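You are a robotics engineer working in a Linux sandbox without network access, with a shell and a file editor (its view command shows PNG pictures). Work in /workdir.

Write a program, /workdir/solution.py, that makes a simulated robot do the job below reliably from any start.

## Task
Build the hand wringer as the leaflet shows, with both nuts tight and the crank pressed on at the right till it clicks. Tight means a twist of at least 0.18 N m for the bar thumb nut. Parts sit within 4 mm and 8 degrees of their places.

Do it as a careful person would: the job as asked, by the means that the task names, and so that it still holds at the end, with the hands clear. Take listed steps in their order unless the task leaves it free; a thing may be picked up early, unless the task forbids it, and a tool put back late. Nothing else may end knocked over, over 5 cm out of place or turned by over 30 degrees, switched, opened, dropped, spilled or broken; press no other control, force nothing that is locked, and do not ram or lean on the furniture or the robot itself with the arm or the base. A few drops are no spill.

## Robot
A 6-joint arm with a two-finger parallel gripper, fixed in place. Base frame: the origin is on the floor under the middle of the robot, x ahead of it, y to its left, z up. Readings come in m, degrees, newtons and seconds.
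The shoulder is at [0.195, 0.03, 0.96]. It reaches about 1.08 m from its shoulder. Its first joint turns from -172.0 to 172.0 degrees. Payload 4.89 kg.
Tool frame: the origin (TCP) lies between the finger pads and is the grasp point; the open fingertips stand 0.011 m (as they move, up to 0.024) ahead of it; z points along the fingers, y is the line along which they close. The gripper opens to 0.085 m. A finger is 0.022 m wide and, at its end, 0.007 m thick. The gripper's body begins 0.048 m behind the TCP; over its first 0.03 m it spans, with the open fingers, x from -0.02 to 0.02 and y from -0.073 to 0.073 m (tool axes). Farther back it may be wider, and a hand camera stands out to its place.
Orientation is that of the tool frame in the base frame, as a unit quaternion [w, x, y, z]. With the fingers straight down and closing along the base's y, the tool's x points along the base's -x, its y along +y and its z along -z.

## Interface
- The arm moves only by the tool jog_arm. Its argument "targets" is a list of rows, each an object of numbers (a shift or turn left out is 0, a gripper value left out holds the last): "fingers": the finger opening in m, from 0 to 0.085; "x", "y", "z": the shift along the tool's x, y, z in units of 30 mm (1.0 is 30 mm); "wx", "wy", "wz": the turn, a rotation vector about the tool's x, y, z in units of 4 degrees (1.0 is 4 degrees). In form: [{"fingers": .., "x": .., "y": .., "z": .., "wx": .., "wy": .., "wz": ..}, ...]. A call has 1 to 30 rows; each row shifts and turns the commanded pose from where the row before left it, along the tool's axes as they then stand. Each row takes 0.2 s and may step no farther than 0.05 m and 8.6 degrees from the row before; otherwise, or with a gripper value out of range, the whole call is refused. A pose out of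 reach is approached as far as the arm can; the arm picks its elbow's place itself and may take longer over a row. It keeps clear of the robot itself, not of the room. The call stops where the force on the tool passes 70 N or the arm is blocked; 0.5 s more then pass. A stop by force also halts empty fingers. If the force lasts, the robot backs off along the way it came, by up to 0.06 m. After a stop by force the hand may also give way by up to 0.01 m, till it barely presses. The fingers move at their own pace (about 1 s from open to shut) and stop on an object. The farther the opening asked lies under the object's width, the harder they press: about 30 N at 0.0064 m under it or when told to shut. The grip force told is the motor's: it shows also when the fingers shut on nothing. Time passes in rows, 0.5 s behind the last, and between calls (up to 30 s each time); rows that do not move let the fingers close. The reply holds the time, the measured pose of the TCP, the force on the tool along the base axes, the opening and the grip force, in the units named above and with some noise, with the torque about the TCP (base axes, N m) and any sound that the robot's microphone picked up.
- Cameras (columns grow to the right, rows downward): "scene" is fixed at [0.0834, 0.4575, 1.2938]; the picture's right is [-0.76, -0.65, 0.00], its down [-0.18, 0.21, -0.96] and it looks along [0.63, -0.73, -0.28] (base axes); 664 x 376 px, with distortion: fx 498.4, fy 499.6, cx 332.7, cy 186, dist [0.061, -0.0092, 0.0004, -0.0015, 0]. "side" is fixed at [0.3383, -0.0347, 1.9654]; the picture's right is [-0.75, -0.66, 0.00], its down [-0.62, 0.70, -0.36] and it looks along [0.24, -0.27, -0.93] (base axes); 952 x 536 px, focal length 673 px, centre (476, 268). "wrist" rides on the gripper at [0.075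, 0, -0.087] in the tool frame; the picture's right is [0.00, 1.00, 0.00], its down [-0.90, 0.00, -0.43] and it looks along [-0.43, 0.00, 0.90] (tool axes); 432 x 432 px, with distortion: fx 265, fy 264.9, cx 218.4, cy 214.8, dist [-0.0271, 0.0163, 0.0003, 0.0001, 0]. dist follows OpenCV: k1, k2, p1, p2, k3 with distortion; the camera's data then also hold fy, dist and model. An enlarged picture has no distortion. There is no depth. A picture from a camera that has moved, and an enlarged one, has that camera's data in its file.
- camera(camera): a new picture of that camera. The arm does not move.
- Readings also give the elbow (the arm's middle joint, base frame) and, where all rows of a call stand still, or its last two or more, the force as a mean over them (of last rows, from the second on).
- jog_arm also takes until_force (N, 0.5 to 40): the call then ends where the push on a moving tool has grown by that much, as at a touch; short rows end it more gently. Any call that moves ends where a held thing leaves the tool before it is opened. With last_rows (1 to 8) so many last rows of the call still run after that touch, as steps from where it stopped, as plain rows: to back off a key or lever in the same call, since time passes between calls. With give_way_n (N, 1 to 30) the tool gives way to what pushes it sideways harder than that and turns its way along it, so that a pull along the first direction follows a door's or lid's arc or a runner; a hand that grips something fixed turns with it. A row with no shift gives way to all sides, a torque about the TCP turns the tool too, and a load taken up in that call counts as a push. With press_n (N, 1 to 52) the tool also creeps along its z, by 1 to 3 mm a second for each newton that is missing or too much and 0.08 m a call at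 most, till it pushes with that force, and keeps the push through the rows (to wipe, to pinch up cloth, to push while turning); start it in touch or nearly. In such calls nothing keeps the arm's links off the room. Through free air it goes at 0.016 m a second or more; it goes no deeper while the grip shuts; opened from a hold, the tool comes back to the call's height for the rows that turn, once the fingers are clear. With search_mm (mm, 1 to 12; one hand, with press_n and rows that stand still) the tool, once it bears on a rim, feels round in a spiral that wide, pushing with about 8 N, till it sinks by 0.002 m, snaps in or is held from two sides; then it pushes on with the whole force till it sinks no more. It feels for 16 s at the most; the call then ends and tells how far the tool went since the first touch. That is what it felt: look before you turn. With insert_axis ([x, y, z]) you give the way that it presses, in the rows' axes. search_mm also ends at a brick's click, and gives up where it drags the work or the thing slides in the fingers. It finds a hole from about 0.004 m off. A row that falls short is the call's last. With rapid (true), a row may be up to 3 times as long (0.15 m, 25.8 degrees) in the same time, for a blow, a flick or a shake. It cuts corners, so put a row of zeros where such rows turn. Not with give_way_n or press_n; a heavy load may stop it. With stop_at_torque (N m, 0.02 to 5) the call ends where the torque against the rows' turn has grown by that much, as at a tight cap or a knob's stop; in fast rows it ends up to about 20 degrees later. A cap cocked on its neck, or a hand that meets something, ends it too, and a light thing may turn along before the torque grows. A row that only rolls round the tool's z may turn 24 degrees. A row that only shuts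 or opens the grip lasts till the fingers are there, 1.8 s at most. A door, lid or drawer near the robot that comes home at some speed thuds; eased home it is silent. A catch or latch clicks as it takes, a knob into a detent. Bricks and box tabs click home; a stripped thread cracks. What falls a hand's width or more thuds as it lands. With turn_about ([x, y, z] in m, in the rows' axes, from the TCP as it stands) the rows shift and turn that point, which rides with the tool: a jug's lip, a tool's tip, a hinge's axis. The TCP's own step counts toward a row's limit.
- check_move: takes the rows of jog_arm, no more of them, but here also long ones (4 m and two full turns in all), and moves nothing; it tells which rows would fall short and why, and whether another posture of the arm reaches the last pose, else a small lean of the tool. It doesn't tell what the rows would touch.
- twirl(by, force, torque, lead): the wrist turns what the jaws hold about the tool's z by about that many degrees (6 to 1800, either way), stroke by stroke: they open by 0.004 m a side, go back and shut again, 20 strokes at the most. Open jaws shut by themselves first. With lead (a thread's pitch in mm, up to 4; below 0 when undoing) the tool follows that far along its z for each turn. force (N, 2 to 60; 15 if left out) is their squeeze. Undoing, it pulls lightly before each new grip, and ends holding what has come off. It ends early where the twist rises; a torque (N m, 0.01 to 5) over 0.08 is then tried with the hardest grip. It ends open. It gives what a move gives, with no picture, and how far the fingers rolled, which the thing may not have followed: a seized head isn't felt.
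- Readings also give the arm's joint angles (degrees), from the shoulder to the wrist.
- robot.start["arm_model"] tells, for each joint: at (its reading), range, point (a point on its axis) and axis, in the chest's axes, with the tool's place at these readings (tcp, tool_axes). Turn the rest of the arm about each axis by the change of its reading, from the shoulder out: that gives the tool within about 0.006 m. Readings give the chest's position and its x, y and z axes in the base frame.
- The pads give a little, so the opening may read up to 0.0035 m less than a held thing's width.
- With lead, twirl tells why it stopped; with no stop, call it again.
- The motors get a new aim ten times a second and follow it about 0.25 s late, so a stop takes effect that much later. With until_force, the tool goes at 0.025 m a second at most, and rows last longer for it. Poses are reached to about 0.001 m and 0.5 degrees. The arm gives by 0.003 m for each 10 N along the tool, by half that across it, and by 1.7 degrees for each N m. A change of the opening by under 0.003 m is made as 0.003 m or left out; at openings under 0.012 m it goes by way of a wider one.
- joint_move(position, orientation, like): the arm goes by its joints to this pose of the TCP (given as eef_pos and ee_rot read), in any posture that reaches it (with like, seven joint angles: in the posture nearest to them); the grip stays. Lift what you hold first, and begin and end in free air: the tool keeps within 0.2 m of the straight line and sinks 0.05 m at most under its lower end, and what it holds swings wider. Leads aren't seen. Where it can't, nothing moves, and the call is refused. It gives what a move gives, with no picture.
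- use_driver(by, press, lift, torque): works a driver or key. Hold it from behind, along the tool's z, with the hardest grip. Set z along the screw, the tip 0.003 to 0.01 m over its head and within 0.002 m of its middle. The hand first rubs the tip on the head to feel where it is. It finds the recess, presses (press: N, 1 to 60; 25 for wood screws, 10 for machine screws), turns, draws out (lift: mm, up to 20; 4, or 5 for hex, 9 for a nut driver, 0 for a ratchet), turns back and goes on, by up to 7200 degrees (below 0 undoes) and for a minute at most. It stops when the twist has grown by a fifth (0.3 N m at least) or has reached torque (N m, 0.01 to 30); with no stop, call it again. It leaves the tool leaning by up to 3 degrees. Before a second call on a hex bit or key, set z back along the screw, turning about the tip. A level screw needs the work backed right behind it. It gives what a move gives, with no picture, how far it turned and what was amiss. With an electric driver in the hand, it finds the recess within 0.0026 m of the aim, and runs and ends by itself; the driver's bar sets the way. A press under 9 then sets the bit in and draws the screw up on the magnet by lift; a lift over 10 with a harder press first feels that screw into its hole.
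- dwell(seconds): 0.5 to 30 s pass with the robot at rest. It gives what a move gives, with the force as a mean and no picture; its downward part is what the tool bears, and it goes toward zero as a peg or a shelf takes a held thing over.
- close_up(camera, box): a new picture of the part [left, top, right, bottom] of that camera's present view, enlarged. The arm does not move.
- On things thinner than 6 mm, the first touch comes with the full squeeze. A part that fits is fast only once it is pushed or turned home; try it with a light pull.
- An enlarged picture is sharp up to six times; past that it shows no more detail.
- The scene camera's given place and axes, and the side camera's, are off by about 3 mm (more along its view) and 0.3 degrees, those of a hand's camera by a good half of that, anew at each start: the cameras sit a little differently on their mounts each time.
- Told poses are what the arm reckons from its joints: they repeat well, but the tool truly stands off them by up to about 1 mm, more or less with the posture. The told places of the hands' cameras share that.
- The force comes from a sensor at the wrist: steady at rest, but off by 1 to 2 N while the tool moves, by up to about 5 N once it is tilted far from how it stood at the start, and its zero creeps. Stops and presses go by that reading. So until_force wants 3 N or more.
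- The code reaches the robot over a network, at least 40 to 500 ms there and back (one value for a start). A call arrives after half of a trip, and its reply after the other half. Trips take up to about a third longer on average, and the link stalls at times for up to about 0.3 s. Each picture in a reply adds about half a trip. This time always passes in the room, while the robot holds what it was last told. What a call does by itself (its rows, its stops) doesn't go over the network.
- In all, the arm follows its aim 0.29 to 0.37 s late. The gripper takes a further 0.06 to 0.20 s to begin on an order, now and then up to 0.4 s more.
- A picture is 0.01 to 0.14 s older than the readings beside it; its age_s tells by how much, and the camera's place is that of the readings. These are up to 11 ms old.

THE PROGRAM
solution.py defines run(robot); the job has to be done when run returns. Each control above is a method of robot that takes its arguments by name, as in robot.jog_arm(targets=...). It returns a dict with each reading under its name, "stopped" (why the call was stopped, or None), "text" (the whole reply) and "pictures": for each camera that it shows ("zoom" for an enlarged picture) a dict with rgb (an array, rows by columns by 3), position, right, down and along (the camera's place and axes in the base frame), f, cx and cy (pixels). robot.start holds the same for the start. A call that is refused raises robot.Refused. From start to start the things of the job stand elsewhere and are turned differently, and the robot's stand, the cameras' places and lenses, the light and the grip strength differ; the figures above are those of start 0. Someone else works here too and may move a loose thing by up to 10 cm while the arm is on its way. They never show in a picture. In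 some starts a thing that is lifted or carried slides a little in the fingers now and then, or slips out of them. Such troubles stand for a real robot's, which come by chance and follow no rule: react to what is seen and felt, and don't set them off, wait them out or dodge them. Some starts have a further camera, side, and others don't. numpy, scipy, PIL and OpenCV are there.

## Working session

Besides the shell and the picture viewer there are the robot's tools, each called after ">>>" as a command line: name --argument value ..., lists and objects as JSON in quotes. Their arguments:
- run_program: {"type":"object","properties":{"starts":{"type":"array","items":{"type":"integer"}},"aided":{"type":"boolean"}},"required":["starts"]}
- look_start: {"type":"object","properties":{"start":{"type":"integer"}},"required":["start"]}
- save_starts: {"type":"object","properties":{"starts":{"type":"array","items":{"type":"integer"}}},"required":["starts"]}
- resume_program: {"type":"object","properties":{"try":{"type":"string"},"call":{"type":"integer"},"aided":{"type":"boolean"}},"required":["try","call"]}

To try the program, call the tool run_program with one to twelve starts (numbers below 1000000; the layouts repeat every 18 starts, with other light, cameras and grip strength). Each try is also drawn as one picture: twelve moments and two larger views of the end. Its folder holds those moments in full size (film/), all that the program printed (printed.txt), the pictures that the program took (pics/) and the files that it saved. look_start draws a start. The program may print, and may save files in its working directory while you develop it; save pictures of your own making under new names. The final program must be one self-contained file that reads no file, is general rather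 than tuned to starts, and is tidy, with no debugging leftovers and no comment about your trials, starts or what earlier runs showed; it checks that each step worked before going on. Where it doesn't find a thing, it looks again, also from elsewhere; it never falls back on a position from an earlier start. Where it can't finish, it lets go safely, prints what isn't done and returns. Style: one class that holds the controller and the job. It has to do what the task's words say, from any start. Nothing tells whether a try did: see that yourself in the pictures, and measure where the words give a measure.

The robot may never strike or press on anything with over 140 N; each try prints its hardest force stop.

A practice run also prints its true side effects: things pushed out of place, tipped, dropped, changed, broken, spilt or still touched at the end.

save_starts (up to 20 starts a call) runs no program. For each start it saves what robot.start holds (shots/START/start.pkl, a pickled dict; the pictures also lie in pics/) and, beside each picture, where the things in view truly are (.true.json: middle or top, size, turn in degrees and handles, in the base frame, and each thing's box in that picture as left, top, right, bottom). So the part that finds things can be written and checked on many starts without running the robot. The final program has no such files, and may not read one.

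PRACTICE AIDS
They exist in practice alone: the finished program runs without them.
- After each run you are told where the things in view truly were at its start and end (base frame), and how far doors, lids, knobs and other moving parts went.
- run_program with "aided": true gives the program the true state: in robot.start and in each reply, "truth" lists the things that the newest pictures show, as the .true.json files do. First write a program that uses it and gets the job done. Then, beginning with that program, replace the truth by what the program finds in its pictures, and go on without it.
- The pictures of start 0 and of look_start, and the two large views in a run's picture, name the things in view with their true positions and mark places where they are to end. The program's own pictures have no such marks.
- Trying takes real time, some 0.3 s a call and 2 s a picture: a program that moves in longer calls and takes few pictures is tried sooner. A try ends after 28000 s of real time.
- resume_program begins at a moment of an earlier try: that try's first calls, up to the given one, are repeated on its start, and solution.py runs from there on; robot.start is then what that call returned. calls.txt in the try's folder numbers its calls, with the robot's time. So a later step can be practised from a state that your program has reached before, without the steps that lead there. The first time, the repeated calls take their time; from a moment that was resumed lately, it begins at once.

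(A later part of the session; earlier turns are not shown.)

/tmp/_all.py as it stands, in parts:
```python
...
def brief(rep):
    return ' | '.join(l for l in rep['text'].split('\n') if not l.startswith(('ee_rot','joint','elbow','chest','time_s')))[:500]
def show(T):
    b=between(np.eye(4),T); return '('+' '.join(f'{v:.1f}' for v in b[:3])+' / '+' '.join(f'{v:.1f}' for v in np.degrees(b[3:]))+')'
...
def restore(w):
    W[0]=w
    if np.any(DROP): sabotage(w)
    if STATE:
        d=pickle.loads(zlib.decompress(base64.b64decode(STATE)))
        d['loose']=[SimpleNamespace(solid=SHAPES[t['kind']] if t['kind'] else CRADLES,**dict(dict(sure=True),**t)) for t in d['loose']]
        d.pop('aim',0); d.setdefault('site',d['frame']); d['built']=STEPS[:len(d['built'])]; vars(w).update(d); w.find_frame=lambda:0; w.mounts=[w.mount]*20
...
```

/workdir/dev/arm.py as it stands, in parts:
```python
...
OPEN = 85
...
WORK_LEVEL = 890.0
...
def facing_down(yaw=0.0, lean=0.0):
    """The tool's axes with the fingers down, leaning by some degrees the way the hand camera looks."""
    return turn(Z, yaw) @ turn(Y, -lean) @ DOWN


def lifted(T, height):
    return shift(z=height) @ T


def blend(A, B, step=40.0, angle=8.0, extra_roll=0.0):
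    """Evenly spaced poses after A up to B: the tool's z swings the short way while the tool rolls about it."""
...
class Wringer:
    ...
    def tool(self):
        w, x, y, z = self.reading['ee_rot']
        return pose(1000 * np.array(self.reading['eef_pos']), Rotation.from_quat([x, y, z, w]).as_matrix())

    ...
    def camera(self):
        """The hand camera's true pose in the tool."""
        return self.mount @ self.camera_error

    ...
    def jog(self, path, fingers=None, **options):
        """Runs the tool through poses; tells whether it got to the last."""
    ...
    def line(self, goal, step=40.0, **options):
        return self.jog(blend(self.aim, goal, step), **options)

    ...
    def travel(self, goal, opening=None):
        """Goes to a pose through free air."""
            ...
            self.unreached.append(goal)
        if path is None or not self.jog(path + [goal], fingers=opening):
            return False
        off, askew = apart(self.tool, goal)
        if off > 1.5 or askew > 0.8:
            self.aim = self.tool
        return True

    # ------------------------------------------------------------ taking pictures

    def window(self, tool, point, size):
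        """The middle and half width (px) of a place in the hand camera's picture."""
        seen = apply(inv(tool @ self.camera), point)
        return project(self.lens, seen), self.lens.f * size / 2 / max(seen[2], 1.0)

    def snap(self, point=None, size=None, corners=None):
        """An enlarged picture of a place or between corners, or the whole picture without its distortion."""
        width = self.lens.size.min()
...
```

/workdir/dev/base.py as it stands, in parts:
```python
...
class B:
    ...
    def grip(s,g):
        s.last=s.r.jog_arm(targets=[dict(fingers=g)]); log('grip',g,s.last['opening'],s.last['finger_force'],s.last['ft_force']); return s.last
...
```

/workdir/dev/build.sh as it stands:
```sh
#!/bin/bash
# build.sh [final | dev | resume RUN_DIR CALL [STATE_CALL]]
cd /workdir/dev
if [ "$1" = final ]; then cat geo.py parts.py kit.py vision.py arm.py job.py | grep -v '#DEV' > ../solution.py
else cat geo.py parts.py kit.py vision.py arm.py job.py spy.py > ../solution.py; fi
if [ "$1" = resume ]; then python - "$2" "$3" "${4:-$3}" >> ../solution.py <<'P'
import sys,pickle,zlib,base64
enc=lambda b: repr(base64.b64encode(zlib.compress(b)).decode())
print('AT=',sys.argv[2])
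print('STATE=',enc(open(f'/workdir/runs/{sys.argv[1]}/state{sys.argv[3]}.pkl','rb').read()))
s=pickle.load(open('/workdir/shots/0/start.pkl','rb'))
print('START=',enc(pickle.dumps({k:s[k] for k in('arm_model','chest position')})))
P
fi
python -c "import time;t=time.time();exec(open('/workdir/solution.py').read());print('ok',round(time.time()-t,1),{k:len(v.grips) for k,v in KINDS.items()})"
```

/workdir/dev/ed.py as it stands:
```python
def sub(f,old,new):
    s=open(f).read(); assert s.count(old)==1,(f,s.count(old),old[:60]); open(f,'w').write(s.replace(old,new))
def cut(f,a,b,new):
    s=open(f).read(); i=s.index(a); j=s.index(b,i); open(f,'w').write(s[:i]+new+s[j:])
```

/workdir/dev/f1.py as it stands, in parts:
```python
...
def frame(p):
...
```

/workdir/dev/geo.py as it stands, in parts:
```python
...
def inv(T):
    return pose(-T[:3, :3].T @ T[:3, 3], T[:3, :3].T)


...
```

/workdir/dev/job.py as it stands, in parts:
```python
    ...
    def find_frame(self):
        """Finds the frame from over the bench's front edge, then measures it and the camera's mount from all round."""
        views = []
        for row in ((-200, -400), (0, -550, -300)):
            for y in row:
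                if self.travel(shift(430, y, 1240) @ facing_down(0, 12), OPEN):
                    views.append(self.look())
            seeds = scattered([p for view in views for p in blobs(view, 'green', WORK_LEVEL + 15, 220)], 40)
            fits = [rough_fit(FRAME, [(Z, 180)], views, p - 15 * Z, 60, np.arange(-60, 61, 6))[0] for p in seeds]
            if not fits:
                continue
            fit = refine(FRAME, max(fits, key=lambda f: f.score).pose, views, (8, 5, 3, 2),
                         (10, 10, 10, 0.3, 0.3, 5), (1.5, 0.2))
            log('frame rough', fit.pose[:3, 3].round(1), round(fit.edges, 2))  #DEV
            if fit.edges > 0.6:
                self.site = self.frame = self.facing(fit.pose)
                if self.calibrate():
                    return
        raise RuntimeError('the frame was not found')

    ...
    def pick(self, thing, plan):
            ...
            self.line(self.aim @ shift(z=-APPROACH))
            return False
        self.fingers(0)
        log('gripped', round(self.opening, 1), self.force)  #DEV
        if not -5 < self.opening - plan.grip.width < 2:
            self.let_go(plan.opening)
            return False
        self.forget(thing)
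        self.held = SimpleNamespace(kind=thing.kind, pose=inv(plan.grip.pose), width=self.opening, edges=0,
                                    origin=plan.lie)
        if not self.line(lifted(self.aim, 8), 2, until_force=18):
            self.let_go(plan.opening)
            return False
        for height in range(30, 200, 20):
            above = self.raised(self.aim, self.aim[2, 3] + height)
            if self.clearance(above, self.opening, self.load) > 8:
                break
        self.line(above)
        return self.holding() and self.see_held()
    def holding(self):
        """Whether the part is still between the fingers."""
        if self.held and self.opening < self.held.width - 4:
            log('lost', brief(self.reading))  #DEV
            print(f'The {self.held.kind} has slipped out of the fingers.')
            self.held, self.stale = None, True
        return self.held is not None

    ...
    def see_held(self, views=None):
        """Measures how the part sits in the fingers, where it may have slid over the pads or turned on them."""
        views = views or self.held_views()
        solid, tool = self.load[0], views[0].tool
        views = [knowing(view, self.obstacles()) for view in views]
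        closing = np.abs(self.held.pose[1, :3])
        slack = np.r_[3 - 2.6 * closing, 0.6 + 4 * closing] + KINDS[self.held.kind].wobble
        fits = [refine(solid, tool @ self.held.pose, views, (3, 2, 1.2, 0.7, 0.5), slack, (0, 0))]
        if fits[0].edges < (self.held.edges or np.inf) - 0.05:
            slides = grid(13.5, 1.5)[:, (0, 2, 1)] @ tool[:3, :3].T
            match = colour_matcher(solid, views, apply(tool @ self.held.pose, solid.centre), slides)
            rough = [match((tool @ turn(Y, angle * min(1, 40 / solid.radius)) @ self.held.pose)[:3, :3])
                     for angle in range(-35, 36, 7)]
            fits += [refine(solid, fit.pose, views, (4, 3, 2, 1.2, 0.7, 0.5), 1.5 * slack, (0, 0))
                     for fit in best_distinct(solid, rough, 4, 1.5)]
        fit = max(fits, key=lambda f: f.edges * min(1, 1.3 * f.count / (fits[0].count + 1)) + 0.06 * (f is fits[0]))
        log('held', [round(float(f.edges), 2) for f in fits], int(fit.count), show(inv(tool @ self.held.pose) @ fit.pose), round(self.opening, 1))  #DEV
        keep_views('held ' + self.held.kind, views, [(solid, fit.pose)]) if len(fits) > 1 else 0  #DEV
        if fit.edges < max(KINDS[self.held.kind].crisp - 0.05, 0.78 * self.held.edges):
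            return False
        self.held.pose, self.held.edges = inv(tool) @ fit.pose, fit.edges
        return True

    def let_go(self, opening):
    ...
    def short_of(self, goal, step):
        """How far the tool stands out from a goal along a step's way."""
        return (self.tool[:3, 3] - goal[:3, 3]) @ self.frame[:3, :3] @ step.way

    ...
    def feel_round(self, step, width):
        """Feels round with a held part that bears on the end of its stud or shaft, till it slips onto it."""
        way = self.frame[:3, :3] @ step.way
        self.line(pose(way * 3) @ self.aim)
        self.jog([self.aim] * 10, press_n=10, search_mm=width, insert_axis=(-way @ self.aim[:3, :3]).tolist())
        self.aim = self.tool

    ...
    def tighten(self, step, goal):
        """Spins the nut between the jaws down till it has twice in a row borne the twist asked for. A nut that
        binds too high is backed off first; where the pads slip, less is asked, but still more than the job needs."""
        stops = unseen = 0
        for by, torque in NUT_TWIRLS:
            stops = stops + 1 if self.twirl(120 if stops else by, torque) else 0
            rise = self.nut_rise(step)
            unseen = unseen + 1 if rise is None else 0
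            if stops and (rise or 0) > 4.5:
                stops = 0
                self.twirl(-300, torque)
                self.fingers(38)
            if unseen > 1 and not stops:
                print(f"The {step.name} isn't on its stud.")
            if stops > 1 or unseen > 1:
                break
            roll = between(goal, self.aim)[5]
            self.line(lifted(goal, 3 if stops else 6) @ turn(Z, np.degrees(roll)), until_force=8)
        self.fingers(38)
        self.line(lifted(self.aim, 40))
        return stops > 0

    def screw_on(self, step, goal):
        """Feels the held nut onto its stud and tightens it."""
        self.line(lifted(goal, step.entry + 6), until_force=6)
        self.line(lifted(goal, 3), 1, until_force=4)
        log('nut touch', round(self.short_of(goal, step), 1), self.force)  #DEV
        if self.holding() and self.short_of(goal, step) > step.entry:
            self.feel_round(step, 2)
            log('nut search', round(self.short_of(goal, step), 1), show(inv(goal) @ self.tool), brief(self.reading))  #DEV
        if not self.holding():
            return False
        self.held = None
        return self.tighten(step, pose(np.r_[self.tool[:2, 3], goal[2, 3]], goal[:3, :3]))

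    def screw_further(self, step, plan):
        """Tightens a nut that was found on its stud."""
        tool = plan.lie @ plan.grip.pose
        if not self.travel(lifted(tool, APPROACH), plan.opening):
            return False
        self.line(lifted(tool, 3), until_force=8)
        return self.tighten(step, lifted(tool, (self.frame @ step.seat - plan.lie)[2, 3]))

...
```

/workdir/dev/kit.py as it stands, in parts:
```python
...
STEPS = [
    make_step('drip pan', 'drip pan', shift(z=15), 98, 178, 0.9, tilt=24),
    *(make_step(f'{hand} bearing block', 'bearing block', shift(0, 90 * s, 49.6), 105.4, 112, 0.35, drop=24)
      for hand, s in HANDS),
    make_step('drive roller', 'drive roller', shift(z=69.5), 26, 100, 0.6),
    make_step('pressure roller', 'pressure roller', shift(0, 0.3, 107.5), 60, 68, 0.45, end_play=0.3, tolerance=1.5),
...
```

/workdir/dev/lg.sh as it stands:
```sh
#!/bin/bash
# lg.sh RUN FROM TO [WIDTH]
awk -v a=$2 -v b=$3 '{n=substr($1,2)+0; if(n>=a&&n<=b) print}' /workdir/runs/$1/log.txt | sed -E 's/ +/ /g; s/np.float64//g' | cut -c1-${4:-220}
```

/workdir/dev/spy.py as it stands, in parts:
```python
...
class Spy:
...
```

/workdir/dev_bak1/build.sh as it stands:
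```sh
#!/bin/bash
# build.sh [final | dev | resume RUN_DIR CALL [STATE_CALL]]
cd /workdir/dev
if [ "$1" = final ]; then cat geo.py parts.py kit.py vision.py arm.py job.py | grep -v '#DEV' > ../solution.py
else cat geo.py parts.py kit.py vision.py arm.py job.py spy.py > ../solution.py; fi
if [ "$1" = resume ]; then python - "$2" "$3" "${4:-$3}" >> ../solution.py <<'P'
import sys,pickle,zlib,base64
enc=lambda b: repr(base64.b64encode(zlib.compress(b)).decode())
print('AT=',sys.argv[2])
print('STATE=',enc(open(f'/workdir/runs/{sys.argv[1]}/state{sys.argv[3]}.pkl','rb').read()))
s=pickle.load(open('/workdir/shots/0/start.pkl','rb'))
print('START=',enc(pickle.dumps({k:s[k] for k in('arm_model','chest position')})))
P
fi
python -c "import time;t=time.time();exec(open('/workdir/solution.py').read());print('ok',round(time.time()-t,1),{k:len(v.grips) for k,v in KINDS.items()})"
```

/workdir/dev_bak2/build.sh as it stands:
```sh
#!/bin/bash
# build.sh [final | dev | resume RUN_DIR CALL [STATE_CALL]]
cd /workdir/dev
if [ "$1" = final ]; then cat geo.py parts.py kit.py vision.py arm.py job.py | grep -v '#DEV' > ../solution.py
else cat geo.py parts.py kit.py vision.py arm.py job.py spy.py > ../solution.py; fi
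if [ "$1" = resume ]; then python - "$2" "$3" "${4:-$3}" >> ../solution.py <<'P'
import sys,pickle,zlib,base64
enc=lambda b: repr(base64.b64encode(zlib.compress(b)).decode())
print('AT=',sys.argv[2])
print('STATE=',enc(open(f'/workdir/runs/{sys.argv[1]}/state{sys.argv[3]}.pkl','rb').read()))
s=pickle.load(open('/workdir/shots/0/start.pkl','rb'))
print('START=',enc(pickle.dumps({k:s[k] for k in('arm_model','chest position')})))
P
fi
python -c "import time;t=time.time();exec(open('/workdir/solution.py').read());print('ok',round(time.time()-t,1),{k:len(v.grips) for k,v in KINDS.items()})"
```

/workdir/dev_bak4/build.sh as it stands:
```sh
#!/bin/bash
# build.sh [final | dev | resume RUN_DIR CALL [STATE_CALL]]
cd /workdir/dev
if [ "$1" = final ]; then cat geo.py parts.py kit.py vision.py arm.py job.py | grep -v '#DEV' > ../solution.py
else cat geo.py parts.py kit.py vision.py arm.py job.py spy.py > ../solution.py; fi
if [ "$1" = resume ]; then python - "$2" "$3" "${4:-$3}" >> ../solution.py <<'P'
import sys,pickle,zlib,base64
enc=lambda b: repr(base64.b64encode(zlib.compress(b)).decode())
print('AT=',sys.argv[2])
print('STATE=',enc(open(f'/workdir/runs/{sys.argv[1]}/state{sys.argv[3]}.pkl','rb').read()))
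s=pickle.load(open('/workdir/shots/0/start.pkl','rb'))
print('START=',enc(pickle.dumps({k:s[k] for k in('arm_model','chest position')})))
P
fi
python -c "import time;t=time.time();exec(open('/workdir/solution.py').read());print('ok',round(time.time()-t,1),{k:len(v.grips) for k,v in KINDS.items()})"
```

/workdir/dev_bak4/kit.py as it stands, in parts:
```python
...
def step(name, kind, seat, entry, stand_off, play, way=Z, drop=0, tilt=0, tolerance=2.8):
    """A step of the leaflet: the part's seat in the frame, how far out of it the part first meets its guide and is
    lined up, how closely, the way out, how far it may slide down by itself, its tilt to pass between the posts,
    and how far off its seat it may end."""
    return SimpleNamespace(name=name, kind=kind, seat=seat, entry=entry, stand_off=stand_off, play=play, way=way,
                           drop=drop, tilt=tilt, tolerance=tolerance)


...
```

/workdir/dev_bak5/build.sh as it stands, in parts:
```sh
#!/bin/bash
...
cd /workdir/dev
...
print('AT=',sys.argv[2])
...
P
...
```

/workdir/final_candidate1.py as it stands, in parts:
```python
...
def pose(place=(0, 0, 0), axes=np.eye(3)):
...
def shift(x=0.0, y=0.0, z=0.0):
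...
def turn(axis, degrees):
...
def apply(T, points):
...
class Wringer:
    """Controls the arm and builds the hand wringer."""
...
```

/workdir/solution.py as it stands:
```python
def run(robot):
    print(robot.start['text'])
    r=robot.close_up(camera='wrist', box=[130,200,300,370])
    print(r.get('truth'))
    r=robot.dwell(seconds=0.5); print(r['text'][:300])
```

```bash
cd /workdir; rm -rf dev_bak7; cp -r dev dev_bak7; cd dev; cat > /tmp/e.py <<'E'
from ed import *
sub('arm.py','''    # ------------------------------------------------------------ taking pictures
''','''    def swing_to_bench(self, level):
        """Raises the hand to a level and swings it about the arm's base till it is over the bench."""
        start, base = lifted(self.aim, max(level - self.aim[2, 3], 0)), pose(self.arm.base)
        heading = np.degrees(np.arctan2(*(start[:3, 3] - self.arm.base)[1::-1]))
        swing = np.clip(heading, -50, 0) - heading
        self.jog(blend(self.aim, start) + [base @ turn(Z, angle) @ inv(base) @ start
                                           for angle in np.linspace(0, swing, int(abs(swing) / 3) + 2)])

    # ------------------------------------------------------------ taking pictures
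''')
sub('job.py','''        views = []
        for row in ((-200, -400), (0, -550, -300)):
            for y in row:
                if self.travel(shift(430, y, 1240) @ facing_down(0, 12), OPEN):
''','''        views, level = [], WORK_LEVEL + 350
        self.swing_to_bench(level)
        for row in ((-200, -400), (0, -550, -300)):
            for y in row:
                if self.travel(shift(430, y, level) @ facing_down(0, 12), OPEN):
''')
sub('job.py','''        self.held = SimpleNamespace(kind=thing.kind, pose=inv(plan.grip.pose), width=self.opening, edges=0,
                                    origin=plan.lie)
''','''        missed = pose(apply(inv(self.tool), tool[:3, 3]) * (1, 0, 1))
        log('missed', show(missed))  #DEV
        self.held = SimpleNamespace(kind=thing.kind, pose=missed @ inv(plan.grip.pose), width=self.opening, edges=0,
                                    origin=plan.lie)
''')
sub('job.py','''        self.held.pose, self.held.edges = inv(tool) @ fit.pose, fit.edges
        return True
''','''        seen = inv(tool) @ fit.pose
        self.held.pose, self.held.edges = self.slid_down(seen) if self.held.kind == 'thumb nut' else seen, fit.edges
        if self.held.kind == 'thumb nut': log('nut in hand', self.held.pose[:3, 3].round(2))  #DEV
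        return True

    def slid_down(self, seen):
        """A picture hardly tells how far off a part as small as a nut is. Of its poses in the tool along the line of
        sight, this is the one that is best explained by a slide downwards."""
        sight, slide, up = seen[:3, 3] - self.camera[:3, 3], (seen - self.held.pose)[:3, 3], self.tool[2, :3]
        weighed = sight - 0.95 * (sight @ up) * up
        return pose(-sight * (weighed @ slide) / (weighed @ sight)) @ seen
''')
cut('job.py','''    def screw_on(self, step, goal):''','''    def screw_further(''','''    def held_by_stud(self):
        """Feels to both sides with the lowered nut, and sets it down again; tells whether the stud is inside it."""
        start, stops = lifted(self.tool, 1.5), []
        self.jog([start])
        for side in SIDES:
            self.line(pose(4 * side * self.frame[:3, 1]) @ start, 0.5, until_force=3)
            stops.append(self.tool[:3, 3])
            log('  side', (self.tool - start)[:3, 3].round(1), self.force)  #DEV
        self.jog([pose(np.mean(stops, axis=0), start[:3, :3])])
        self.line(lifted(self.aim, -8), 1, until_force=4)
        log('nut play', round(np.linalg.norm(stops[0] - stops[1]), 1), (self.tool - start)[:3, 3].round(1))  #DEV
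        return np.linalg.norm(stops[0] - stops[1]) < 3.5

    def screw_on(self, step, goal):
        """Feels the held nut onto its stud and tightens it; the nut stays in the hand where the stud isn't felt."""
        self.line(lifted(goal, step.entry + 6), until_force=6)
        self.line(lifted(goal, 1), 1, until_force=4)
        log('nut touch', round(self.short_of(goal, step), 1), self.force)  #DEV
        for width in (0, 3, 6):
            if width and self.holding():
                self.feel_round(step, width)
                log('nut search', round(self.short_of(goal, step), 1), show(inv(goal) @ self.tool), brief(self.reading))  #DEV
            if self.holding() and (width or self.short_of(goal, step) < step.entry) and self.held_by_stud():
                self.held = None
                return self.tighten(step, pose(np.r_[self.tool[:2, 3], goal[2, 3]], goal[:3, :3]))
        self.line(lifted(self.aim, step.stand_off))
        return False

''')
sub('job.py','''            unseen = unseen + 1 if rise is None else 0
''','''            unseen = unseen + 1 + (self.opening < 27) if rise is None else 0
''')
E
cat ed.py; PYTHONPATH=. python /tmp/e.py; grep -n -B2 -A3 "def screw_further" job.py; grep -h "] twirl" ../runs/03[02]_*/log.txt | grep -o "opening: [0-9.]*" | sort | uniq -c; ../dev/lg.sh 032_start126 326 350 260
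```

```text
def sub(f,old,new):
    s=open(f).read(); assert s.count(old)==1,(f,s.count(old),old[:60]); open(f,'w').write(s.replace(old,new))
def cut(f,a,b,new):
    s=open(f).read(); i=s.index(a); j=s.index(b,i); open(f,'w').write(s[:i]+new+s[j:])
790-        return False
791-
792:    def screw_further(self, step, plan):
793-        """Tightens a nut that was found on its stud."""
794-        tool = plan.lie @ plan.grip.pose
795-        if not self.travel(lifted(tool, APPROACH), plan.opening):
      8 opening: 0.0363
      2 opening: 0.0364
      1 opening: 0.0366
      4 opening: 0.0367
      1 opening: 0.0368
      1 opening: 0.0369
      7 opening: 0.0374
     56 opening: 0.0376
     29 opening: 0.0377
      2 opening: 0.0379
      8 opening: 0.038
[326] nut touch 12.1 [0.8 0.2 0.7]
[328] nut search 6.6 (1.5 -0.2 -6.6 / -0.2 -0.5 1.0) eef_pos: [0.6775, -0.2104, 1.0886] | ft_force: [3.0, 3.3, 5.6] | mean force: [0.32, 1.54, 7.81] | moment: [-0.02, 0.18, 0.0] | opening: 0.0244 | finger_force: 35.8 | the tool went since the first touch: [-0.
[329] twirl eef_pos: [0.677, -0.2102, 1.0868] | ft_force: [0.6, 0.4, 0.5] | mean force: [0.68, 0.48, 0.46] | moment: [-0.06, 0.11, 0.0] | opening: 0.0363 | finger_force: 0.0 | fingers rolled: 700.0 | strokes: 6
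[330] nut 0.58 (-0.3 0.1 5.2 / 0.1 -0.2 0.0)
[332] twirl eef_pos: [0.6771, -0.2099, 1.0859] | ft_force: [0.7, 0.1, 1.0] | mean force: [0.68, -0.02, 0.88] | moment: [-0.03, 0.11, 0.0] | opening: 0.0377 | finger_force: 0.0 | fingers rolled: 1000.0 | strokes: 7
[333] nut 0.66 (0.1 0.5 3.7 / -0.3 -0.0 0.0)
[335] !! twirl eef_pos: [0.6771, -0.2102, 1.0873] | ft_force: [1.1, 0.2, 0.8] | mean force: [0.99, -0.14, 0.83] | moment: [-0.02, 0.17, 0.01] | opening: 0.0377 | finger_force: 0.0 | fingers rolled: 453.0 | strokes: 5 | stopped: the twist at the wrist rose to t
[335] twirl eef_pos: [0.6771, -0.2102, 1.0873] | ft_force: [1.1, 0.2, 0.8] | mean force: [0.99, -0.14, 0.83] | moment: [-0.02, 0.17, 0.01] | opening: 0.0377 | finger_force: 0.0 | fingers rolled: 453.0 | strokes: 5 | stopped: the twist at the wrist rose to the 
[336] nut 0.53 (-0.3 0.2 1.4 / -0.0 -0.2 0.0)
[338] !! twirl eef_pos: [0.6774, -0.2102, 1.0853] | ft_force: [1.2, -0.1, 1.3] | mean force: [0.96, -0.12, 1.11] | moment: [0.0, 0.18, 0.0] | opening: 0.0377 | finger_force: 0.1 | fingers rolled: 0.0 | strokes: 2 | stopped: the twist at the wrist rose to the t
[338] twirl eef_pos: [0.6774, -0.2102, 1.0853] | ft_force: [1.2, -0.1, 1.3] | mean force: [0.96, -0.12, 1.11] | moment: [0.0, 0.18, 0.0] | opening: 0.0377 | finger_force: 0.1 | fingers rolled: 0.0 | strokes: 2 | stopped: the twist at the wrist rose to the torq
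[339] nut 0.55 (-0.3 0.2 1.7 / -0.0 -0.2 0.0)
[347] inspect left thumb nut 3 0.58 428 (-0.6 -0.1 0.9 / 0.1 -0.3 0.0) 1.0
[347] ===== right thumb nut 714.5
```

```bash
cd /workdir/dev; ./build.sh; cd ..; python -c "import solution"
```

```text
ok 2.0 {'pressure roller': 260, 'drive roller': 260, 'top bar': 756, 'drip pan': 616, 'crank': 5536, 'pressure block': 3772, 'bearing block': 3764, 'thumb nut': 3960}
```

>>> run_program --starts '[208,209,301,302,304,307]'

```text
start 208: the program ran to its end; ended at 1300 s after 568 calls; force stops 0; side effects: none; picture: runs/036_start208/film.png
truly, at the start (base frame, m): drip pan middle [0.409, -0.38, 0.901], turned 87.0 degrees; bearing block middle [0.392, -0.215, 0.905], turned -61.0 degrees; pressure block middle [0.58, -0.19, 0.909], turned -95.0 degrees; bearing block middle [0.522, -0.182, 0.905], turned 126.0 degrees; pressure block middle [0.65, -0.19, 0.909], turned -5.0 degrees; drive roller middle [0.54, -0.03, 0.915], turned -90.0 degrees; pressure roller middle [0.54, -0.11, 0.915], turned -90.0 degrees; top bar middle [0.464, -0.774, 0.905], turned -96.0 degrees; bar thumb nut middle [0.568, -0.613, 0.899], turned -13.0 degrees; bar thumb nut middle [0.662, -0.755, 0.899], turned -124.0 degrees; wringer crank middle [0.48, -0.555, 0.903], turned 46.0 degrees
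truly, at the end (base frame, m): drip pan middle [0.6, -0.35, 0.916], turned 90.0 degrees; bearing block middle [0.601, -0.26, 0.955], turned -90.0 degrees; pressure block middle [0.6, -0.26, 1.028], turned -90.0 degrees; bearing block middle [0.6, -0.44, 0.955], turned 90.0 degrees; pressure block middle [0.6, -0.44, 1.028], turned 90.0 degrees; drive roller middle [0.601, -0.362, 0.962], turned 180.0 degrees; pressure roller middle [0.599, -0.35, 0.999], turned 180.0 degrees; top bar middle [0.601, -0.35, 1.06], turned -90.0 degrees; bar thumb nut middle [0.577, -0.26, 1.065], turned -36.0 degrees; bar thumb nut middle [0.623, -0.44, 1.065], turned 1.0 degrees; wringer crank middle [0.601, -0.485, 0.939], turned 180.0 degrees; wringer frame middle [0.6, -0.35, 0.98], turned -90.0 degrees; hand wringer work board middle [0.54, -0.38, 0.896], turned -90.0 degrees
truly, parts that move: counter zero key slides from 0 (shut) to 3 (open) mm: -0 at the start, -0 to -0 on the way, -0 at the end; token counter switch turns from 0 (shut) to 40 (open) degrees: -0 at the start, -0 to -0 on the way, -0 at the end; moisture meter switch turns from 0 (shut) to 40 (open) degrees: -0 at the start, -0 to -0 on the way, -0 at the end; token counter weighing pan slides from -2 (shut) to 24 (open) mm: 0 at the start, 0 to 0 on the way, 0 at the end; ticket printer switch turns from 0 (shut) to 40 (open) degrees: 40 at the start, 40 to 40 on the way, 40 at the end; print key slides from 0 (shut) to 3 (open) mm: -0 at the start, -0 to -0 on the way, -0 at the end
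The thumb nut has slipped out of the fingers.
The thumb nut has slipped out of the fingers.
built 11

start 209: the program ran to its end; ended at 1216 s after 518 calls; force stops 0; side effects: none; picture: runs/036_start209/film.png
truly, at the start (base frame, m): drip pan middle [0.495, -0.25, 0.901], turned -87.0 degrees; bearing block middle [0.451, -0.14, 0.905], turned 85.0 degrees; pressure block middle [0.63, -0.09, 0.909], turned -95.0 degrees; bearing block middle [0.559, -0.074, 0.905], turned 46.0 degrees; pressure block middle [0.7, -0.09, 0.909], turned -5.0 degrees; drive roller middle [0.59, 0.07, 0.915], turned -90.0 degrees; pressure roller middle [0.59, -0.01, 0.915], turned -90.0 degrees; top bar middle [0.544, -0.695, 0.903], turned -142.0 degrees; bar thumb nut middle [0.599, -0.54, 0.899], turned 135.0 degrees; bar thumb nut middle [0.659, -0.511, 0.899], turned 87.0 degrees; wringer crank middle [0.476, -0.482, 0.903], turned 47.0 degrees
truly, at the end (base frame, m): drip pan middle [0.651, -0.25, 0.916], turned -90.0 degrees; bearing block middle [0.651, -0.159, 0.955], turned 90.0 degrees; pressure block middle [0.65, -0.339, 1.029], turned -90.0 degrees; bearing block middle [0.651, -0.339, 0.955], turned 90.0 degrees; pressure block middle [0.65, -0.159, 1.029], turned 90.0 degrees; drive roller middle [0.651, -0.262, 0.962], turned 180.0 degrees; pressure roller middle [0.65, -0.249, 0.999], turned 180.0 degrees; top bar middle [0.651, -0.251, 1.06], turned -90.0 degrees; bar thumb nut middle [0.673, -0.34, 1.065], turned 153.0 degrees; bar thumb nut middle [0.627, -0.16, 1.065], turned 81.0 degrees; wringer crank middle [0.651, -0.385, 0.939], turned 178.0 degrees; wringer frame middle [0.65, -0.25, 0.98], turned -90.0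 degrees; hand wringer work board middle [0.59, -0.28, 0.896], turned -90.0 degrees
truly, parts that move: counter zero key slides from 0 (shut) to 3 (open) mm: -0 at the start, -0 to -0 on the way, -0 at the end; clothes peg jaw turns from 0 (shut) to 16 (open) degrees: -0 at the start, -0 to -0 on the way, -0 at the end; token counter switch turns from 0 (shut) to 40 (open) degrees: -0 at the start, -0 to -0 on the way, -0 at the end; ticket printer switch turns from 0 (shut) to 40 (open) degrees: 40 at the start, 40 to 40 on the way, 40 at the end; token counter weighing pan slides from -2 (shut) to 24 (open) mm: 0 at the start, 0 to 0 on the way, 0 at the end
The crank has slipped out of the fingers.
The crank has slipped out of the fingers.
built 11

start 301: the program ran to its end; ended at 1277 s after 465 calls; force stops 0; side effects: none; picture: runs/036_start301/film.png
truly, at the start (base frame, m): drip pan middle [0.395, -0.3, 0.901], turned -87.0 degrees; bearing block middle [0.368, -0.436, 0.905], turned 136.0 degrees; pressure block middle [0.53, -0.14, 0.909], turned -95.0 degrees; bearing block middle [0.45, -0.14, 0.905], turned 6.0 degrees; pressure block middle [0.6, -0.14, 0.909], turned -5.0 degrees; drive roller middle [0.49, 0.02, 0.915], turned -90.0 degrees; pressure roller middle [0.49, -0.06, 0.915], turned -90.0 degrees; top bar middle [0.509, -0.705, 0.905], turned 142.0 degrees; bar thumb nut middle [0.528, -0.581, 0.899], turned 34.0 degrees; bar thumb nut middle [0.59, -0.59, 0.899], turned -90.0 degrees; wringer crank middle [0.33, -0.538, 0.9], turned -38.0 degrees
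truly, at the end (base frame, m): drip pan middle [0.55, -0.3, 0.916], turned -90.0 degrees; bearing block middle [0.55, -0.209, 0.955], turned 90.0 degrees; pressure block middle [0.55, -0.389, 1.028], turned -90.0 degrees; bearing block middle [0.55, -0.39, 0.955], turned 90.0 degrees; pressure block middle [0.55, -0.209, 1.028], turned 90.0 degrees; drive roller middle [0.55, -0.312, 0.962], turned -180.0 degrees; pressure roller middle [0.549, -0.3, 0.999], turned -180.0 degrees; top bar middle [0.55, -0.3, 1.06], turned 90.0 degrees; bar thumb nut middle [0.527, -0.21, 1.065], turned 43.0 degrees; bar thumb nut middle [0.573, -0.39, 1.065], turned -88.0 degrees; wringer crank middle [0.55, -0.435, 0.939], turned -180.0 degrees; wringer frame middle [0.55, -0.3, 0.98], turned -90.0 degrees; hand wringer work board middle [0.49, -0.33, 0.896], turned -90.0 degrees
truly, parts that move: counter zero key slides from 0 (shut) to 3 (open) mm: -0 at the start, -0 to -0 on the way, -0 at the end; token counter switch turns from 0 (shut) to 40 (open) degrees: -0 at the start, -0 to -0 on the way, -0 at the end; moisture meter switch turns from 0 (shut) to 40 (open) degrees: -0 at the start, -0 to -0 on the way, -0 at the end; ticket printer switch turns from 0 (shut) to 40 (open) degrees: 40 at the start, 40 to 40 on the way, 40 at the end; token counter weighing pan slides from -2 (shut) to 24 (open) mm: 0 at the start, 0 to 0 on the way, 0 at the end
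built 11

start 302: the program ran to its end; ended at 1118 s after 441 calls; force stops 0; side effects: none; picture: runs/036_start302/film.png
truly, at the start (base frame, m): drip pan middle [0.345, -0.3, 0.901], turned -87.0 degrees; bearing block middle [0.309, -0.115, 0.905], turned 153.0 degrees; pressure block middle [0.451, -0.135, 0.909], turned 105.0 degrees; bearing block middle [0.4, -0.14, 0.905], turned 6.0 degrees; pressure block middle [0.557, -0.131, 0.909], turned -54.0 degrees; drive roller middle [0.44, 0.02, 0.915], turned -90.0 degrees; pressure roller middle [0.44, -0.06, 0.915], turned -90.0 degrees; top bar middle [0.423, -0.721, 0.905], turned -176.0 degrees; bar thumb nut middle [0.477, -0.628, 0.899], turned -102.0 degrees; bar thumb nut middle [0.615, -0.621, 0.887], turned 29.0 degrees; wringer crank middle [0.356, -0.512, 0.917], turned -75.0 degrees; wringer frame middle [0.5, -0.3, 0.98], turned -90.0 degrees; hand wringer work board middle [0.44, -0.33, 0.896], turned -90.0 degrees; hand wringer leaflet middle [0.7, -0.12, 1.013], turned -90.0 degrees
truly, at the end (base frame, m): drip pan middle [0.5, -0.3, 0.916], turned -90.0 degrees; bearing block middle [0.5, -0.39, 0.955], turned 90.0 degrees; pressure block middle [0.5, -0.39, 1.029], turned 90.0 degrees; bearing block middle [0.501, -0.21, 0.955], turned 90.0 degrees; pressure block middle [0.5, -0.21, 1.029], turned 90.0 degrees; drive roller middle [0.501, -0.312, 0.962], turned -180.0 degrees; pressure roller middle [0.499, -0.3, 0.999], turned 180.0 degrees; top bar middle [0.5, -0.3, 1.06], turned 90.0 degrees; bar thumb nut middle [0.477, -0.21, 1.065], turned -122.0 degrees; bar thumb nut middle [0.523, -0.39, 1.065], turned -67.0 degrees; wringer crank middle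 [0.501, -0.435, 0.939], turned -177.0 degrees; wringer frame middle [0.5, -0.3, 0.98], turned -90.0 degrees; hand wringer work board middle [0.44, -0.33, 0.896], turned -90.0 degrees
truly, parts that move: counter zero key slides from 0 (shut) to 3 (open) mm: -0 at the start, -0 to -0 on the way, -0 at the end; token counter switch turns from 0 (shut) to 40 (open) degrees: -0 at the start, -0 to -0 on the way, -0 at the end; moisture meter switch turns from 0 (shut) to 40 (open) degrees: -0 at the start, -0 to -0 on the way, -0 at the end; ticket printer switch turns from 0 (shut) to 40 (open) degrees: 40 at the start, 40 to 40 on the way, 40 at the end; print key slides from 0 (shut) to 3 (open) mm: -0 at the start, -0 to -0 on the way, -0 at the end; token counter weighing pan slides from -2 (shut) to 24 (open) mm: 0 at the start, 0 to 0 on the way, 0 at the end
built 11

start 304: the program ran to its end; ended at 1241 s after 511 calls; force stops 0; side effects: none; picture: runs/036_start304/film.png
truly, at the start (base frame, m): drip pan middle [0.352, -0.429, 0.901], turned -96.0 degrees; bearing block middle [0.376, -0.176, 0.905], turned 44.0 degrees; pressure block middle [0.53, -0.19, 0.909], turned -95.0 degrees; bearing block middle [0.45, -0.229, 0.905], turned -151.0 degrees; pressure block middle [0.58, -0.206, 0.909], turned -38.0 degrees; drive roller middle [0.49, -0.03, 0.915], turned -90.0 degrees; pressure roller middle [0.49, -0.11, 0.915], turned -90.0 degrees; top bar middle [0.599, -0.724, 0.905], turned 89.0 degrees; bar thumb nut middle [0.488, -0.645, 0.899], turned 149.0 degrees; bar thumb nut middle [0.666, -0.652, 0.887], turned 12.0 degrees; wringer crank middle [0.478, -0.556, 0.903], turned 120.0 degrees; hand wringer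 leaflet middle [0.75, -0.17, 1.013], turned -90.0 degrees; weighing tray middle [0.63, 0.32, 0.886], turned -90.0 degrees
truly, at the end (base frame, m): drip pan middle [0.55, -0.349, 0.916], turned -90.0 degrees; bearing block middle [0.55, -0.44, 0.955], turned 90.0 degrees; pressure block middle [0.55, -0.44, 1.029], turned -90.0 degrees; bearing block middle [0.55, -0.26, 0.955], turned -90.0 degrees; pressure block middle [0.55, -0.26, 1.029], turned 90.0 degrees; drive roller middle [0.55, -0.362, 0.962], turned 180.0 degrees; pressure roller middle [0.55, -0.35, 0.999], turned 180.0 degrees; top bar middle [0.55, -0.35, 1.06], turned 90.0 degrees; bar thumb nut middle [0.527, -0.26, 1.065], turned 123.0 degrees; bar thumb nut middle [0.573, -0.44, 1.065], turned 31.0 degrees; wringer crank middle [0.55, -0.485, 0.939], turned -179.0 degrees; wringer frame middle [0.55, -0.35, 0.98], turned -90.0 degrees; hand wringer work board middle [0.49, -0.38, 0.896], turned -90.0 degrees
truly, parts that move: counter zero key slides from 0 (shut) to 3 (open) mm: -0 at the start, -0 to -0 on the way, -0 at the end; clothes peg jaw turns from 0 (shut) to 16 (open) degrees: -0 at the start, -0 to -0 on the way, -0 at the end; token counter switch turns from 0 (shut) to 40 (open) degrees: -0 at the start, -0 to -0 on the way, -0 at the end; ticket printer switch turns from 0 (shut) to 40 (open) degrees: 40 at the start, 40 to 40 on the way, 40 at the end; print key slides from 0 (shut) to 3 (open) mm: -0 at the start, -0 to -0 on the way, -0 at the end; token counter weighing pan slides from -2 (shut) to 24 (open) mm: 0 at the start, 0 to 0 on the way, 0 at the end
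The thumb nut has slipped out of the fingers.
built 11

start 307: the program ran to its end; ended at 1181 s after 513 calls; force stops 0; side effects: none; picture: runs/036_start307/film.png
truly, at the start (base frame, m): drip pan middle [0.485, -0.282, 0.901], turned 71.0 degrees; bearing block middle [0.423, -0.145, 0.901], turned 85.0 degrees; pressure block middle [0.63, -0.14, 0.909], turned -95.0 degrees; bearing block middle [0.559, -0.124, 0.905], turned 16.0 degrees; pressure block middle [0.702, -0.46, 0.909], turned -84.0 degrees; drive roller middle [0.59, 0.02, 0.915], turned -90.0 degrees; pressure roller middle [0.59, -0.06, 0.915], turned -90.0 degrees; top bar middle [0.782, -0.623, 0.893], turned -93.0 degrees; bar thumb nut middle [0.579, -0.601, 0.899], turned 28.0 degrees; bar thumb nut middle [0.661, -0.665, 0.899], turned 42.0 degrees; wringer crank middle [0.484, -0.52, 0.903], turned -12.0 degrees; wringer frame middle [0.65, -0.3, 0.98], turned -90.0 degrees; hand wringer work board middle [0.59, -0.33, 0.896], turned -90.0 degrees
truly, at the end (base frame, m): drip pan middle [0.65, -0.299, 0.916], turned -90.0 degrees; bearing block middle [0.65, -0.21, 0.955], turned -90.0 degrees; pressure block middle [0.65, -0.21, 1.029], turned -90.0 degrees; bearing block middle [0.65, -0.389, 0.955], turned 90.0 degrees; pressure block middle [0.65, -0.39, 1.029], turned -90.0 degrees; drive roller middle [0.651, -0.312, 0.962], turned 180.0 degrees; pressure roller middle [0.65, -0.299, 0.999], turned -180.0 degrees; top bar middle [0.65, -0.299, 1.06], turned -90.0 degrees; bar thumb nut middle [0.627, -0.21, 1.065], turned 1.0 degrees; bar thumb nut middle [0.673, -0.39, 1.065], turned 19.0 degrees; wringer crank middle [0.65, -0.435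, 0.939], turned 179.0 degrees; wringer frame middle [0.65, -0.3, 0.98], turned -90.0 degrees; hand wringer work board middle [0.59, -0.33, 0.896], turned -90.0 degrees
truly, parts that move: moisture meter switch turns from 0 (shut) to 40 (open) degrees: -0 at the start, -0 to -0 on the way, -0 at the end; counter zero key slides from 0 (shut) to 3 (open) mm: -0 at the start, -0 to -0 on the way, -0 at the end; token counter switch turns from 0 (shut) to 40 (open) degrees: -0 at the start, -0 to -0 on the way, -0 at the end; clothes peg jaw turns from 0 (shut) to 16 (open) degrees: -0 at the start, -0 to -0 on the way, -0 at the end; token counter weighing pan slides from -2 (shut) to 24 (open) mm: 0 at the start, 0 to 0 on the way, 0 at the end; ticket printer switch turns from 0 (shut) to 40 (open) degrees: 40 at the start, 40 to 40 on the way, 40 at the end; print key slides from 0 (shut) to 3 (open) mm: -0 at the start, -0 to -0 on the way, -0 at the end
The drip pan has slipped out of the fingers.
built 11
```

```bash
cd /workdir; for d in runs/036_*; do echo $d; grep -E "nut touch|nut search|nut play|  side|lost" $d/log.txt | cut -c1-75 | awk '{printf "%s ", $0} /nut play|lost/ {print ""}'; done
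```

```text
runs/036_start208
[364] nut touch 7.3 [0.7 0.7 0. ] [366]   side [-0.1  0.4  0.4] [ 0.5 -0.6 -0.2] [367]   side [ 0.2 -0.4 -0.1] [ 0.3  0.9 -0.9] [369] nut play 1.0 [ 0.1 -0.4 -1.5] 
[410] lost eef_pos: [0.6115, -0.6754, 1.0519] | ft_force: [1.3, -0.7, -0.8] 
[436] lost eef_pos: [0.6397, -0.728, 0.9579] | ft_force: [1.2, -0.6, -0.8]  
[490] nut touch 7.4 [0.5 0.7 0. ] [492]   side [0.  0.4 0.1] [ 1.  -0.1 -1. ] [493]   side [ 0.1 -0.2 -0. ] [ 1.   1.3 -1.2] [495] nut play 0.6 [ 0.2 -0.4 -1.7] 
runs/036_start209
[334] nut touch 7.3 [-1.1 -0.2  0.4] [336]   side [ 0.3  0.3 -0.6] [-0.5  0.4  0. ] [337]   side [ 0.1 -0.5  0.4] [-1.2  0.7 -0.2] [339] nut play 1.3 [ 0.6 -0.2 -1.6] 
[388] nut touch 6.9 [-0.5  0.2  1. ] [390]   side [0.1 0.4 0.5] [ 0.1 -1.3  0.1] [391]   side [ 0.1 -0.6 -0.4] [ 0.   0.5 -0.1] [393] nut play 1.3 [ 0.3 -0.4 -1.5] 
[426] lost eef_pos: [0.5139, -0.4808, 0.9584] | ft_force: [0.5, 1.1, -0.1]  
[454] lost eef_pos: [0.51, -0.4788, 0.9599] | ft_force: [0.2, 0.5, 0.2] | m 
runs/036_start301
[333] nut touch 12.2 [-0.7 -0.4  1.2] [335] nut search 7.3 (-0.2 -0.6 -7.3 / -0.2 -0.1 0.4) eef_pos: [0.5248, -0. [337]   side [ 0.   0.  -1.5] [-0.4 -0.6 -1.9] [338]   side [ 0.2 -0.3  0.1] [0.4 0.9 0.3] [340] nut play 1.6 [ 0.  -0.4 -1.8] 
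[389] nut touch 7.4 [ 0.7 -0.3  1.2] [391]   side [ 0.3  0.4 -0.1] [ 0.3 -0.7  0.2] [392]   side [ 0.2 -0.4 -0.2] [0.5 0.5 0.3] [394] nut play 0.8 [ 0.  -0.3 -1.3] 
runs/036_start302
[327] nut touch 12.1 [-0.7 -0.7 -0.7] [329] nut search 8.0 (0.9 -0.5 -8.0 / -0.5 -0.3 -0.1) eef_pos: [0.477, -0.2 [331]   side [-0.2  0.3 -0.2] [ 1.1 -1.4 -0.4] [332]   side [-0.2 -0.4  0.2] [ 0.9 -0.5 -0.5] [334] nut play 0.8 [-0.4  0.2 -1.7] 
[381] nut touch 7.2 [ 0.7 -0.7 -0.1] [383]   side [0.  0.4 0.3] [-0.2 -1.9 -0.8] [384]   side [-0.2 -0.3  0.1] [-0.3  0.3 -0.5] [386] nut play 0.8 [ 0.2 -0.2 -1.2] 
runs/036_start304
[329] nut touch 7.2 [-0.1  0.5  0.6] [331]   side [0.1 0.2 0.1] [ 0.  -0.3  0. ] [332]   side [ 0.  -0.4 -0.4] [0.1 0.6 0.2] [334] nut play 0.8 [-0.1 -0.6 -1.4] 
[381] lost eef_pos: [0.5531, -0.6585, 0.9451] | ft_force: [0.3, 0.3, 0.1] | 
[413] nut touch 7.2 [ 0.  -0.5  0.3] [415]   side [0.3 0.8 0.5] [-0.3 -0.8 -0.2] [416]   side [ 0.1 -0.5  0.2] [ 0.1  0.7 -0.2] [418] nut play 1.3 [ 0.  -0.4 -1.5] 
runs/036_start307
[44] lost eef_pos: [0.4803, -0.306, 0.95] | ft_force: [0.0, 0.0, 0.2] | mom 
[369] nut touch 8.0 [ 0.8 -0.5  0.5] [371]   side [ 0.1  0.  -0.1] [ 0.1 -0.7  0.1] [372]   side [-0.2 -0.6  0. ] [-0.1  0.3  0.1] [374] nut play 0.7 [-0.2 -0.4 -1.4] 
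[437] nut touch 8.8 [ 0.  -0.2  0.8] [439]   side [-0.1  0.4  0.4] [ 0.5 -1.4  0.3] [440]   side [ 0.1 -0.5 -0.3] [ 0.1  0.7 -0.5] [442] nut play 1.2 [ 0.2 -0.4 -1.6] 
```

```bash
cd /workdir/dev; cat build.sh; ls ../runs/036_start209/state*; S=$(ls ../runs/036_start209/state3[4-7]*.pkl | head -1 | grep -o "[0-9]*\.pkl" | cut -d. -f1); ./build.sh resume 036_start209 378 $S; cat >> ../solution.py <<'E'

def run(robot):
    w=Wringer(Spy(robot)); restore(w)
    step=STEPS[9]
    goal=lifted(w.tool,-8)
    w.held=SimpleNamespace(kind='thumb nut',pose=inv(goal)@w.frame@step.seat,width=w.opening,edges=0.6,origin=None)
    w.line(lifted(w.aim,20))
    print(w.screw_on(step,goal))
E
```

```text
#!/bin/bash
# build.sh [final | dev | resume RUN_DIR CALL [STATE_CALL]]
cd /workdir/dev
if [ "$1" = final ]; then cat geo.py parts.py kit.py vision.py arm.py job.py | grep -v '#DEV' > ../solution.py
else cat geo.py parts.py kit.py vision.py arm.py job.py spy.py > ../solution.py; fi
if [ "$1" = resume ]; then python - "$2" "$3" "${4:-$3}" >> ../solution.py <<'P'
import sys,pickle,zlib,base64
enc=lambda b: repr(base64.b64encode(zlib.compress(b)).decode())
print('AT=',sys.argv[2])
print('STATE=',enc(open(f'/workdir/runs/{sys.argv[1]}/state{sys.argv[3]}.pkl','rb').read()))
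s=pickle.load(open('/workdir/shots/0/start.pkl','rb'))
print('START=',enc(pickle.dumps({k:s[k] for k in('arm_model','chest position')})))
P
fi
python -c "import time;t=time.time();exec(open('/workdir/solution.py').read());print('ok',round(time.time()-t,1),{k:len(v.grips) for k,v in KINDS.items()})"
../runs/036_start209/state102.pkl
../runs/036_start209/state134.pkl
../runs/036_start209/state15.pkl
../runs/036_start209/state166.pkl
../runs/036_start209/state207.pkl
../runs/036_start209/state241.pkl
../runs/036_start209/state273.pkl
../runs/036_start209/state314.pkl
../runs/036_start209/state364.pkl
../runs/036_start209/state412.pkl
../runs/036_start209/state68.pkl
ok 1.8 {'pressure roller': 260, 'drive roller': 260, 'top bar': 756, 'drip pan': 616, 'crank': 5536, 'pressure block': 3772, 'bearing block': 3764, 'thumb nut': 3960}
```

>>> resume_program --try "runs/033_start209" --call 378

```text
start 209: the program ran to its end; ended at 1084 s after 49 calls; force stops 0; side effects: none; picture: runs/037_start209/film.png
truly, at the start (base frame, m): drip pan middle [0.495, -0.25, 0.901], turned -87.0 degrees; bearing block middle [0.451, -0.14, 0.905], turned 85.0 degrees; pressure block middle [0.63, -0.09, 0.909], turned -95.0 degrees; bearing block middle [0.559, -0.074, 0.905], turned 46.0 degrees; pressure block middle [0.7, -0.09, 0.909], turned -5.0 degrees; drive roller middle [0.59, 0.07, 0.915], turned -90.0 degrees; pressure roller middle [0.59, -0.01, 0.915], turned -90.0 degrees; top bar middle [0.544, -0.695, 0.903], turned -142.0 degrees; bar thumb nut middle [0.599, -0.54, 0.899], turned 135.0 degrees; bar thumb nut middle [0.659, -0.511, 0.899], turned 87.0 degrees; wringer crank middle [0.476, -0.482, 0.903], turned 47.0 degrees
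truly, at the end (base frame, m): drip pan middle [0.65, -0.25, 0.916], turned -90.0 degrees; bearing block middle [0.651, -0.16, 0.955], turned 90.0 degrees; pressure block middle [0.65, -0.34, 1.029], turned -90.0 degrees; pressure block middle [0.65, -0.16, 1.028], turned 90.0 degrees; drive roller middle [0.651, -0.262, 0.962], turned 180.0 degrees; pressure roller middle [0.65, -0.25, 0.999], turned -180.0 degrees; top bar middle [0.651, -0.251, 1.06], turned -90.0 degrees; bar thumb nut middle [0.673, -0.34, 1.065], turned 116.0 degrees; bar thumb nut middle [0.627, -0.16, 1.065], turned 106.0 degrees; wringer crank middle [0.476, -0.483, 0.903], turned 46.0 degrees; wringer frame middle [0.65, -0.25, 0.98], turned -90.0 degrees; hand wringer work board middle [0.59, -0.28, 0.896], turned -90.0 degrees; hand wringer leaflet middle [0.85, -0.07, 1.013], turned -90.0 degrees; counter zero key middle [0.992, -0.488, 0.913], slid to -0.0 (shut 0.0, open 0.003); ink pad middle [1.028, -0.288, 0.888], turned -90.0 degrees; token counter switch middle [0.985, -0.523, 0.909], turned to -0.0 degrees (shut 0.0, open 40.0)
truly, parts that move: counter zero key slides from 0 (shut) to 3 (open) mm: -0 at the start, -0 to -0 on the way, -0 at the end; token counter switch turns from 0 (shut) to 40 (open) degrees: -0 at the start, -0 to -0 on the way, -0 at the end
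False
```

```bash
cd /workdir; sed -e 's/eef_pos[^|]*| //; s/moment[^|]*| //; s/ft_force[^|]*| //; s/finger_force[^|]*| //' runs/037_start209/log.txt | grep -v '!! twirl' | cut -c1-260
```

```text
[383] nut touch 7.7 [-0.9 -0.1  1.2]
[385]   side [-0.1  3.4 -0.1] [-0.7 -0.8  0.1]
[386]   side [-0.1 -3.1  0.1] [-1.  -0.3  0.3]
[388] nut play 6.5 [ 0.2  0.7 -1.3]
[390] !! jog_arm mean force: [-1.2, 0.19, 7.73] | opening: 0.0244 | the tool went since the first touch: [0.0031, -0.0024, -0.0051] | stopped in row 10: it sank and bears again, or is held from two sides; the commanded pose is now the measured one
[390] nut search 2.9 (-3.4 -0.2 -2.8 / -0.1 -0.3 0.1) mean force: [-1.2, 0.19, 7.73] | opening: 0.0244 | the tool went since the first touch: [0.0031, -0.0024, -0.0051] | stopped in row 10: it sank and bears again, or is held from two sides; the commanded pose
[392]   side [ 0.   0.  -1.5] [-1.2 -0.7 -2.3]
[393]   side [ 0.5 -0.7  0.6] [-0.8  0.9  0.4]
[395] nut play 2.3 [ 0.4 -0.5 -1.4]
[396] twirl mean force: [-1.08, -0.31, 0.7] | opening: 0.0377 | fingers rolled: 700.0 | strokes: 5
[397] nut 0.59 (0.2 0.1 5.4 / -0.1 0.2 -0.0)
[399] twirl mean force: [-1.04, -0.4, 0.46] | opening: 0.0377 | fingers rolled: 900.0 | strokes: 6
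[400] nut 0.59 (0.1 0.2 2.8 / -0.0 0.1 -0.0)
[402] twirl mean force: [-0.67, -1.37, 4.76] | opening: 0.0 | fingers rolled: 619.0 | strokes: 6 | stopped: the grip shut on nothing
[403] nut 0.64 (0.0 0.1 0.3 / -0.0 0.0 0.0)
[405] twirl mean force: [-0.49, -0.24, 1.35] | opening: 0.0 | fingers rolled: 0.0 | strokes: 0 | stopped: the jaws are shut, and hold nothing
[406] nut 0.56 (0.0 0.1 0.3 / 0.0 0.0 0.0)
[408] twirl mean force: [-0.08, -0.37, 1.61] | opening: 0.0 | fingers rolled: 0.0 | strokes: 0 | stopped: the jaws are shut, and hold nothing
[409] nut 0.62 (0.1 0.2 0.9 / -0.0 0.1 0.0)
[411] twirl mean force: [-0.47, -0.04, 1.7] | opening: 0.0 | fingers rolled: 0.0 | strokes: 0 | stopped: the jaws are shut, and hold nothing
[412] nut 0.59 (0.1 0.1 0.4 / 0.0 0.0 -0.0)
[414] twirl mean force: [-0.15, -0.52, 2.32] | opening: 0.0 | fingers rolled: 0.0 | strokes: 0 | stopped: the jaws are shut, and hold nothing
[415] nut 0.6 (0.0 0.1 0.2 / 0.0 0.0 0.0)
[417] twirl mean force: [-0.08, -0.25, 1.79] | opening: 0.0 | fingers rolled: 0.0 | strokes: 0 | stopped: the jaws are shut, and hold nothing
[418] nut 0.61 (0.1 0.1 0.8 / -0.1 0.1 -0.0)
[420] twirl mean force: [-0.02, -0.43, 2.14] | opening: 0.0 | fingers rolled: 0.0 | strokes: 0 | stopped: the jaws are shut, and hold nothing
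[421] nut 0.63 (-0.2 0.1 1.9 / 0.0 -0.1 -0.0)
[423] twirl mean force: [-0.22, -0.07, 1.95] | opening: 0.0 | fingers rolled: 0.0 | strokes: 0 | stopped: the jaws are shut, and hold nothing
[424] nut 0.58 (0.0 0.3 0.2 / 0.0 -0.0 0.0)
```

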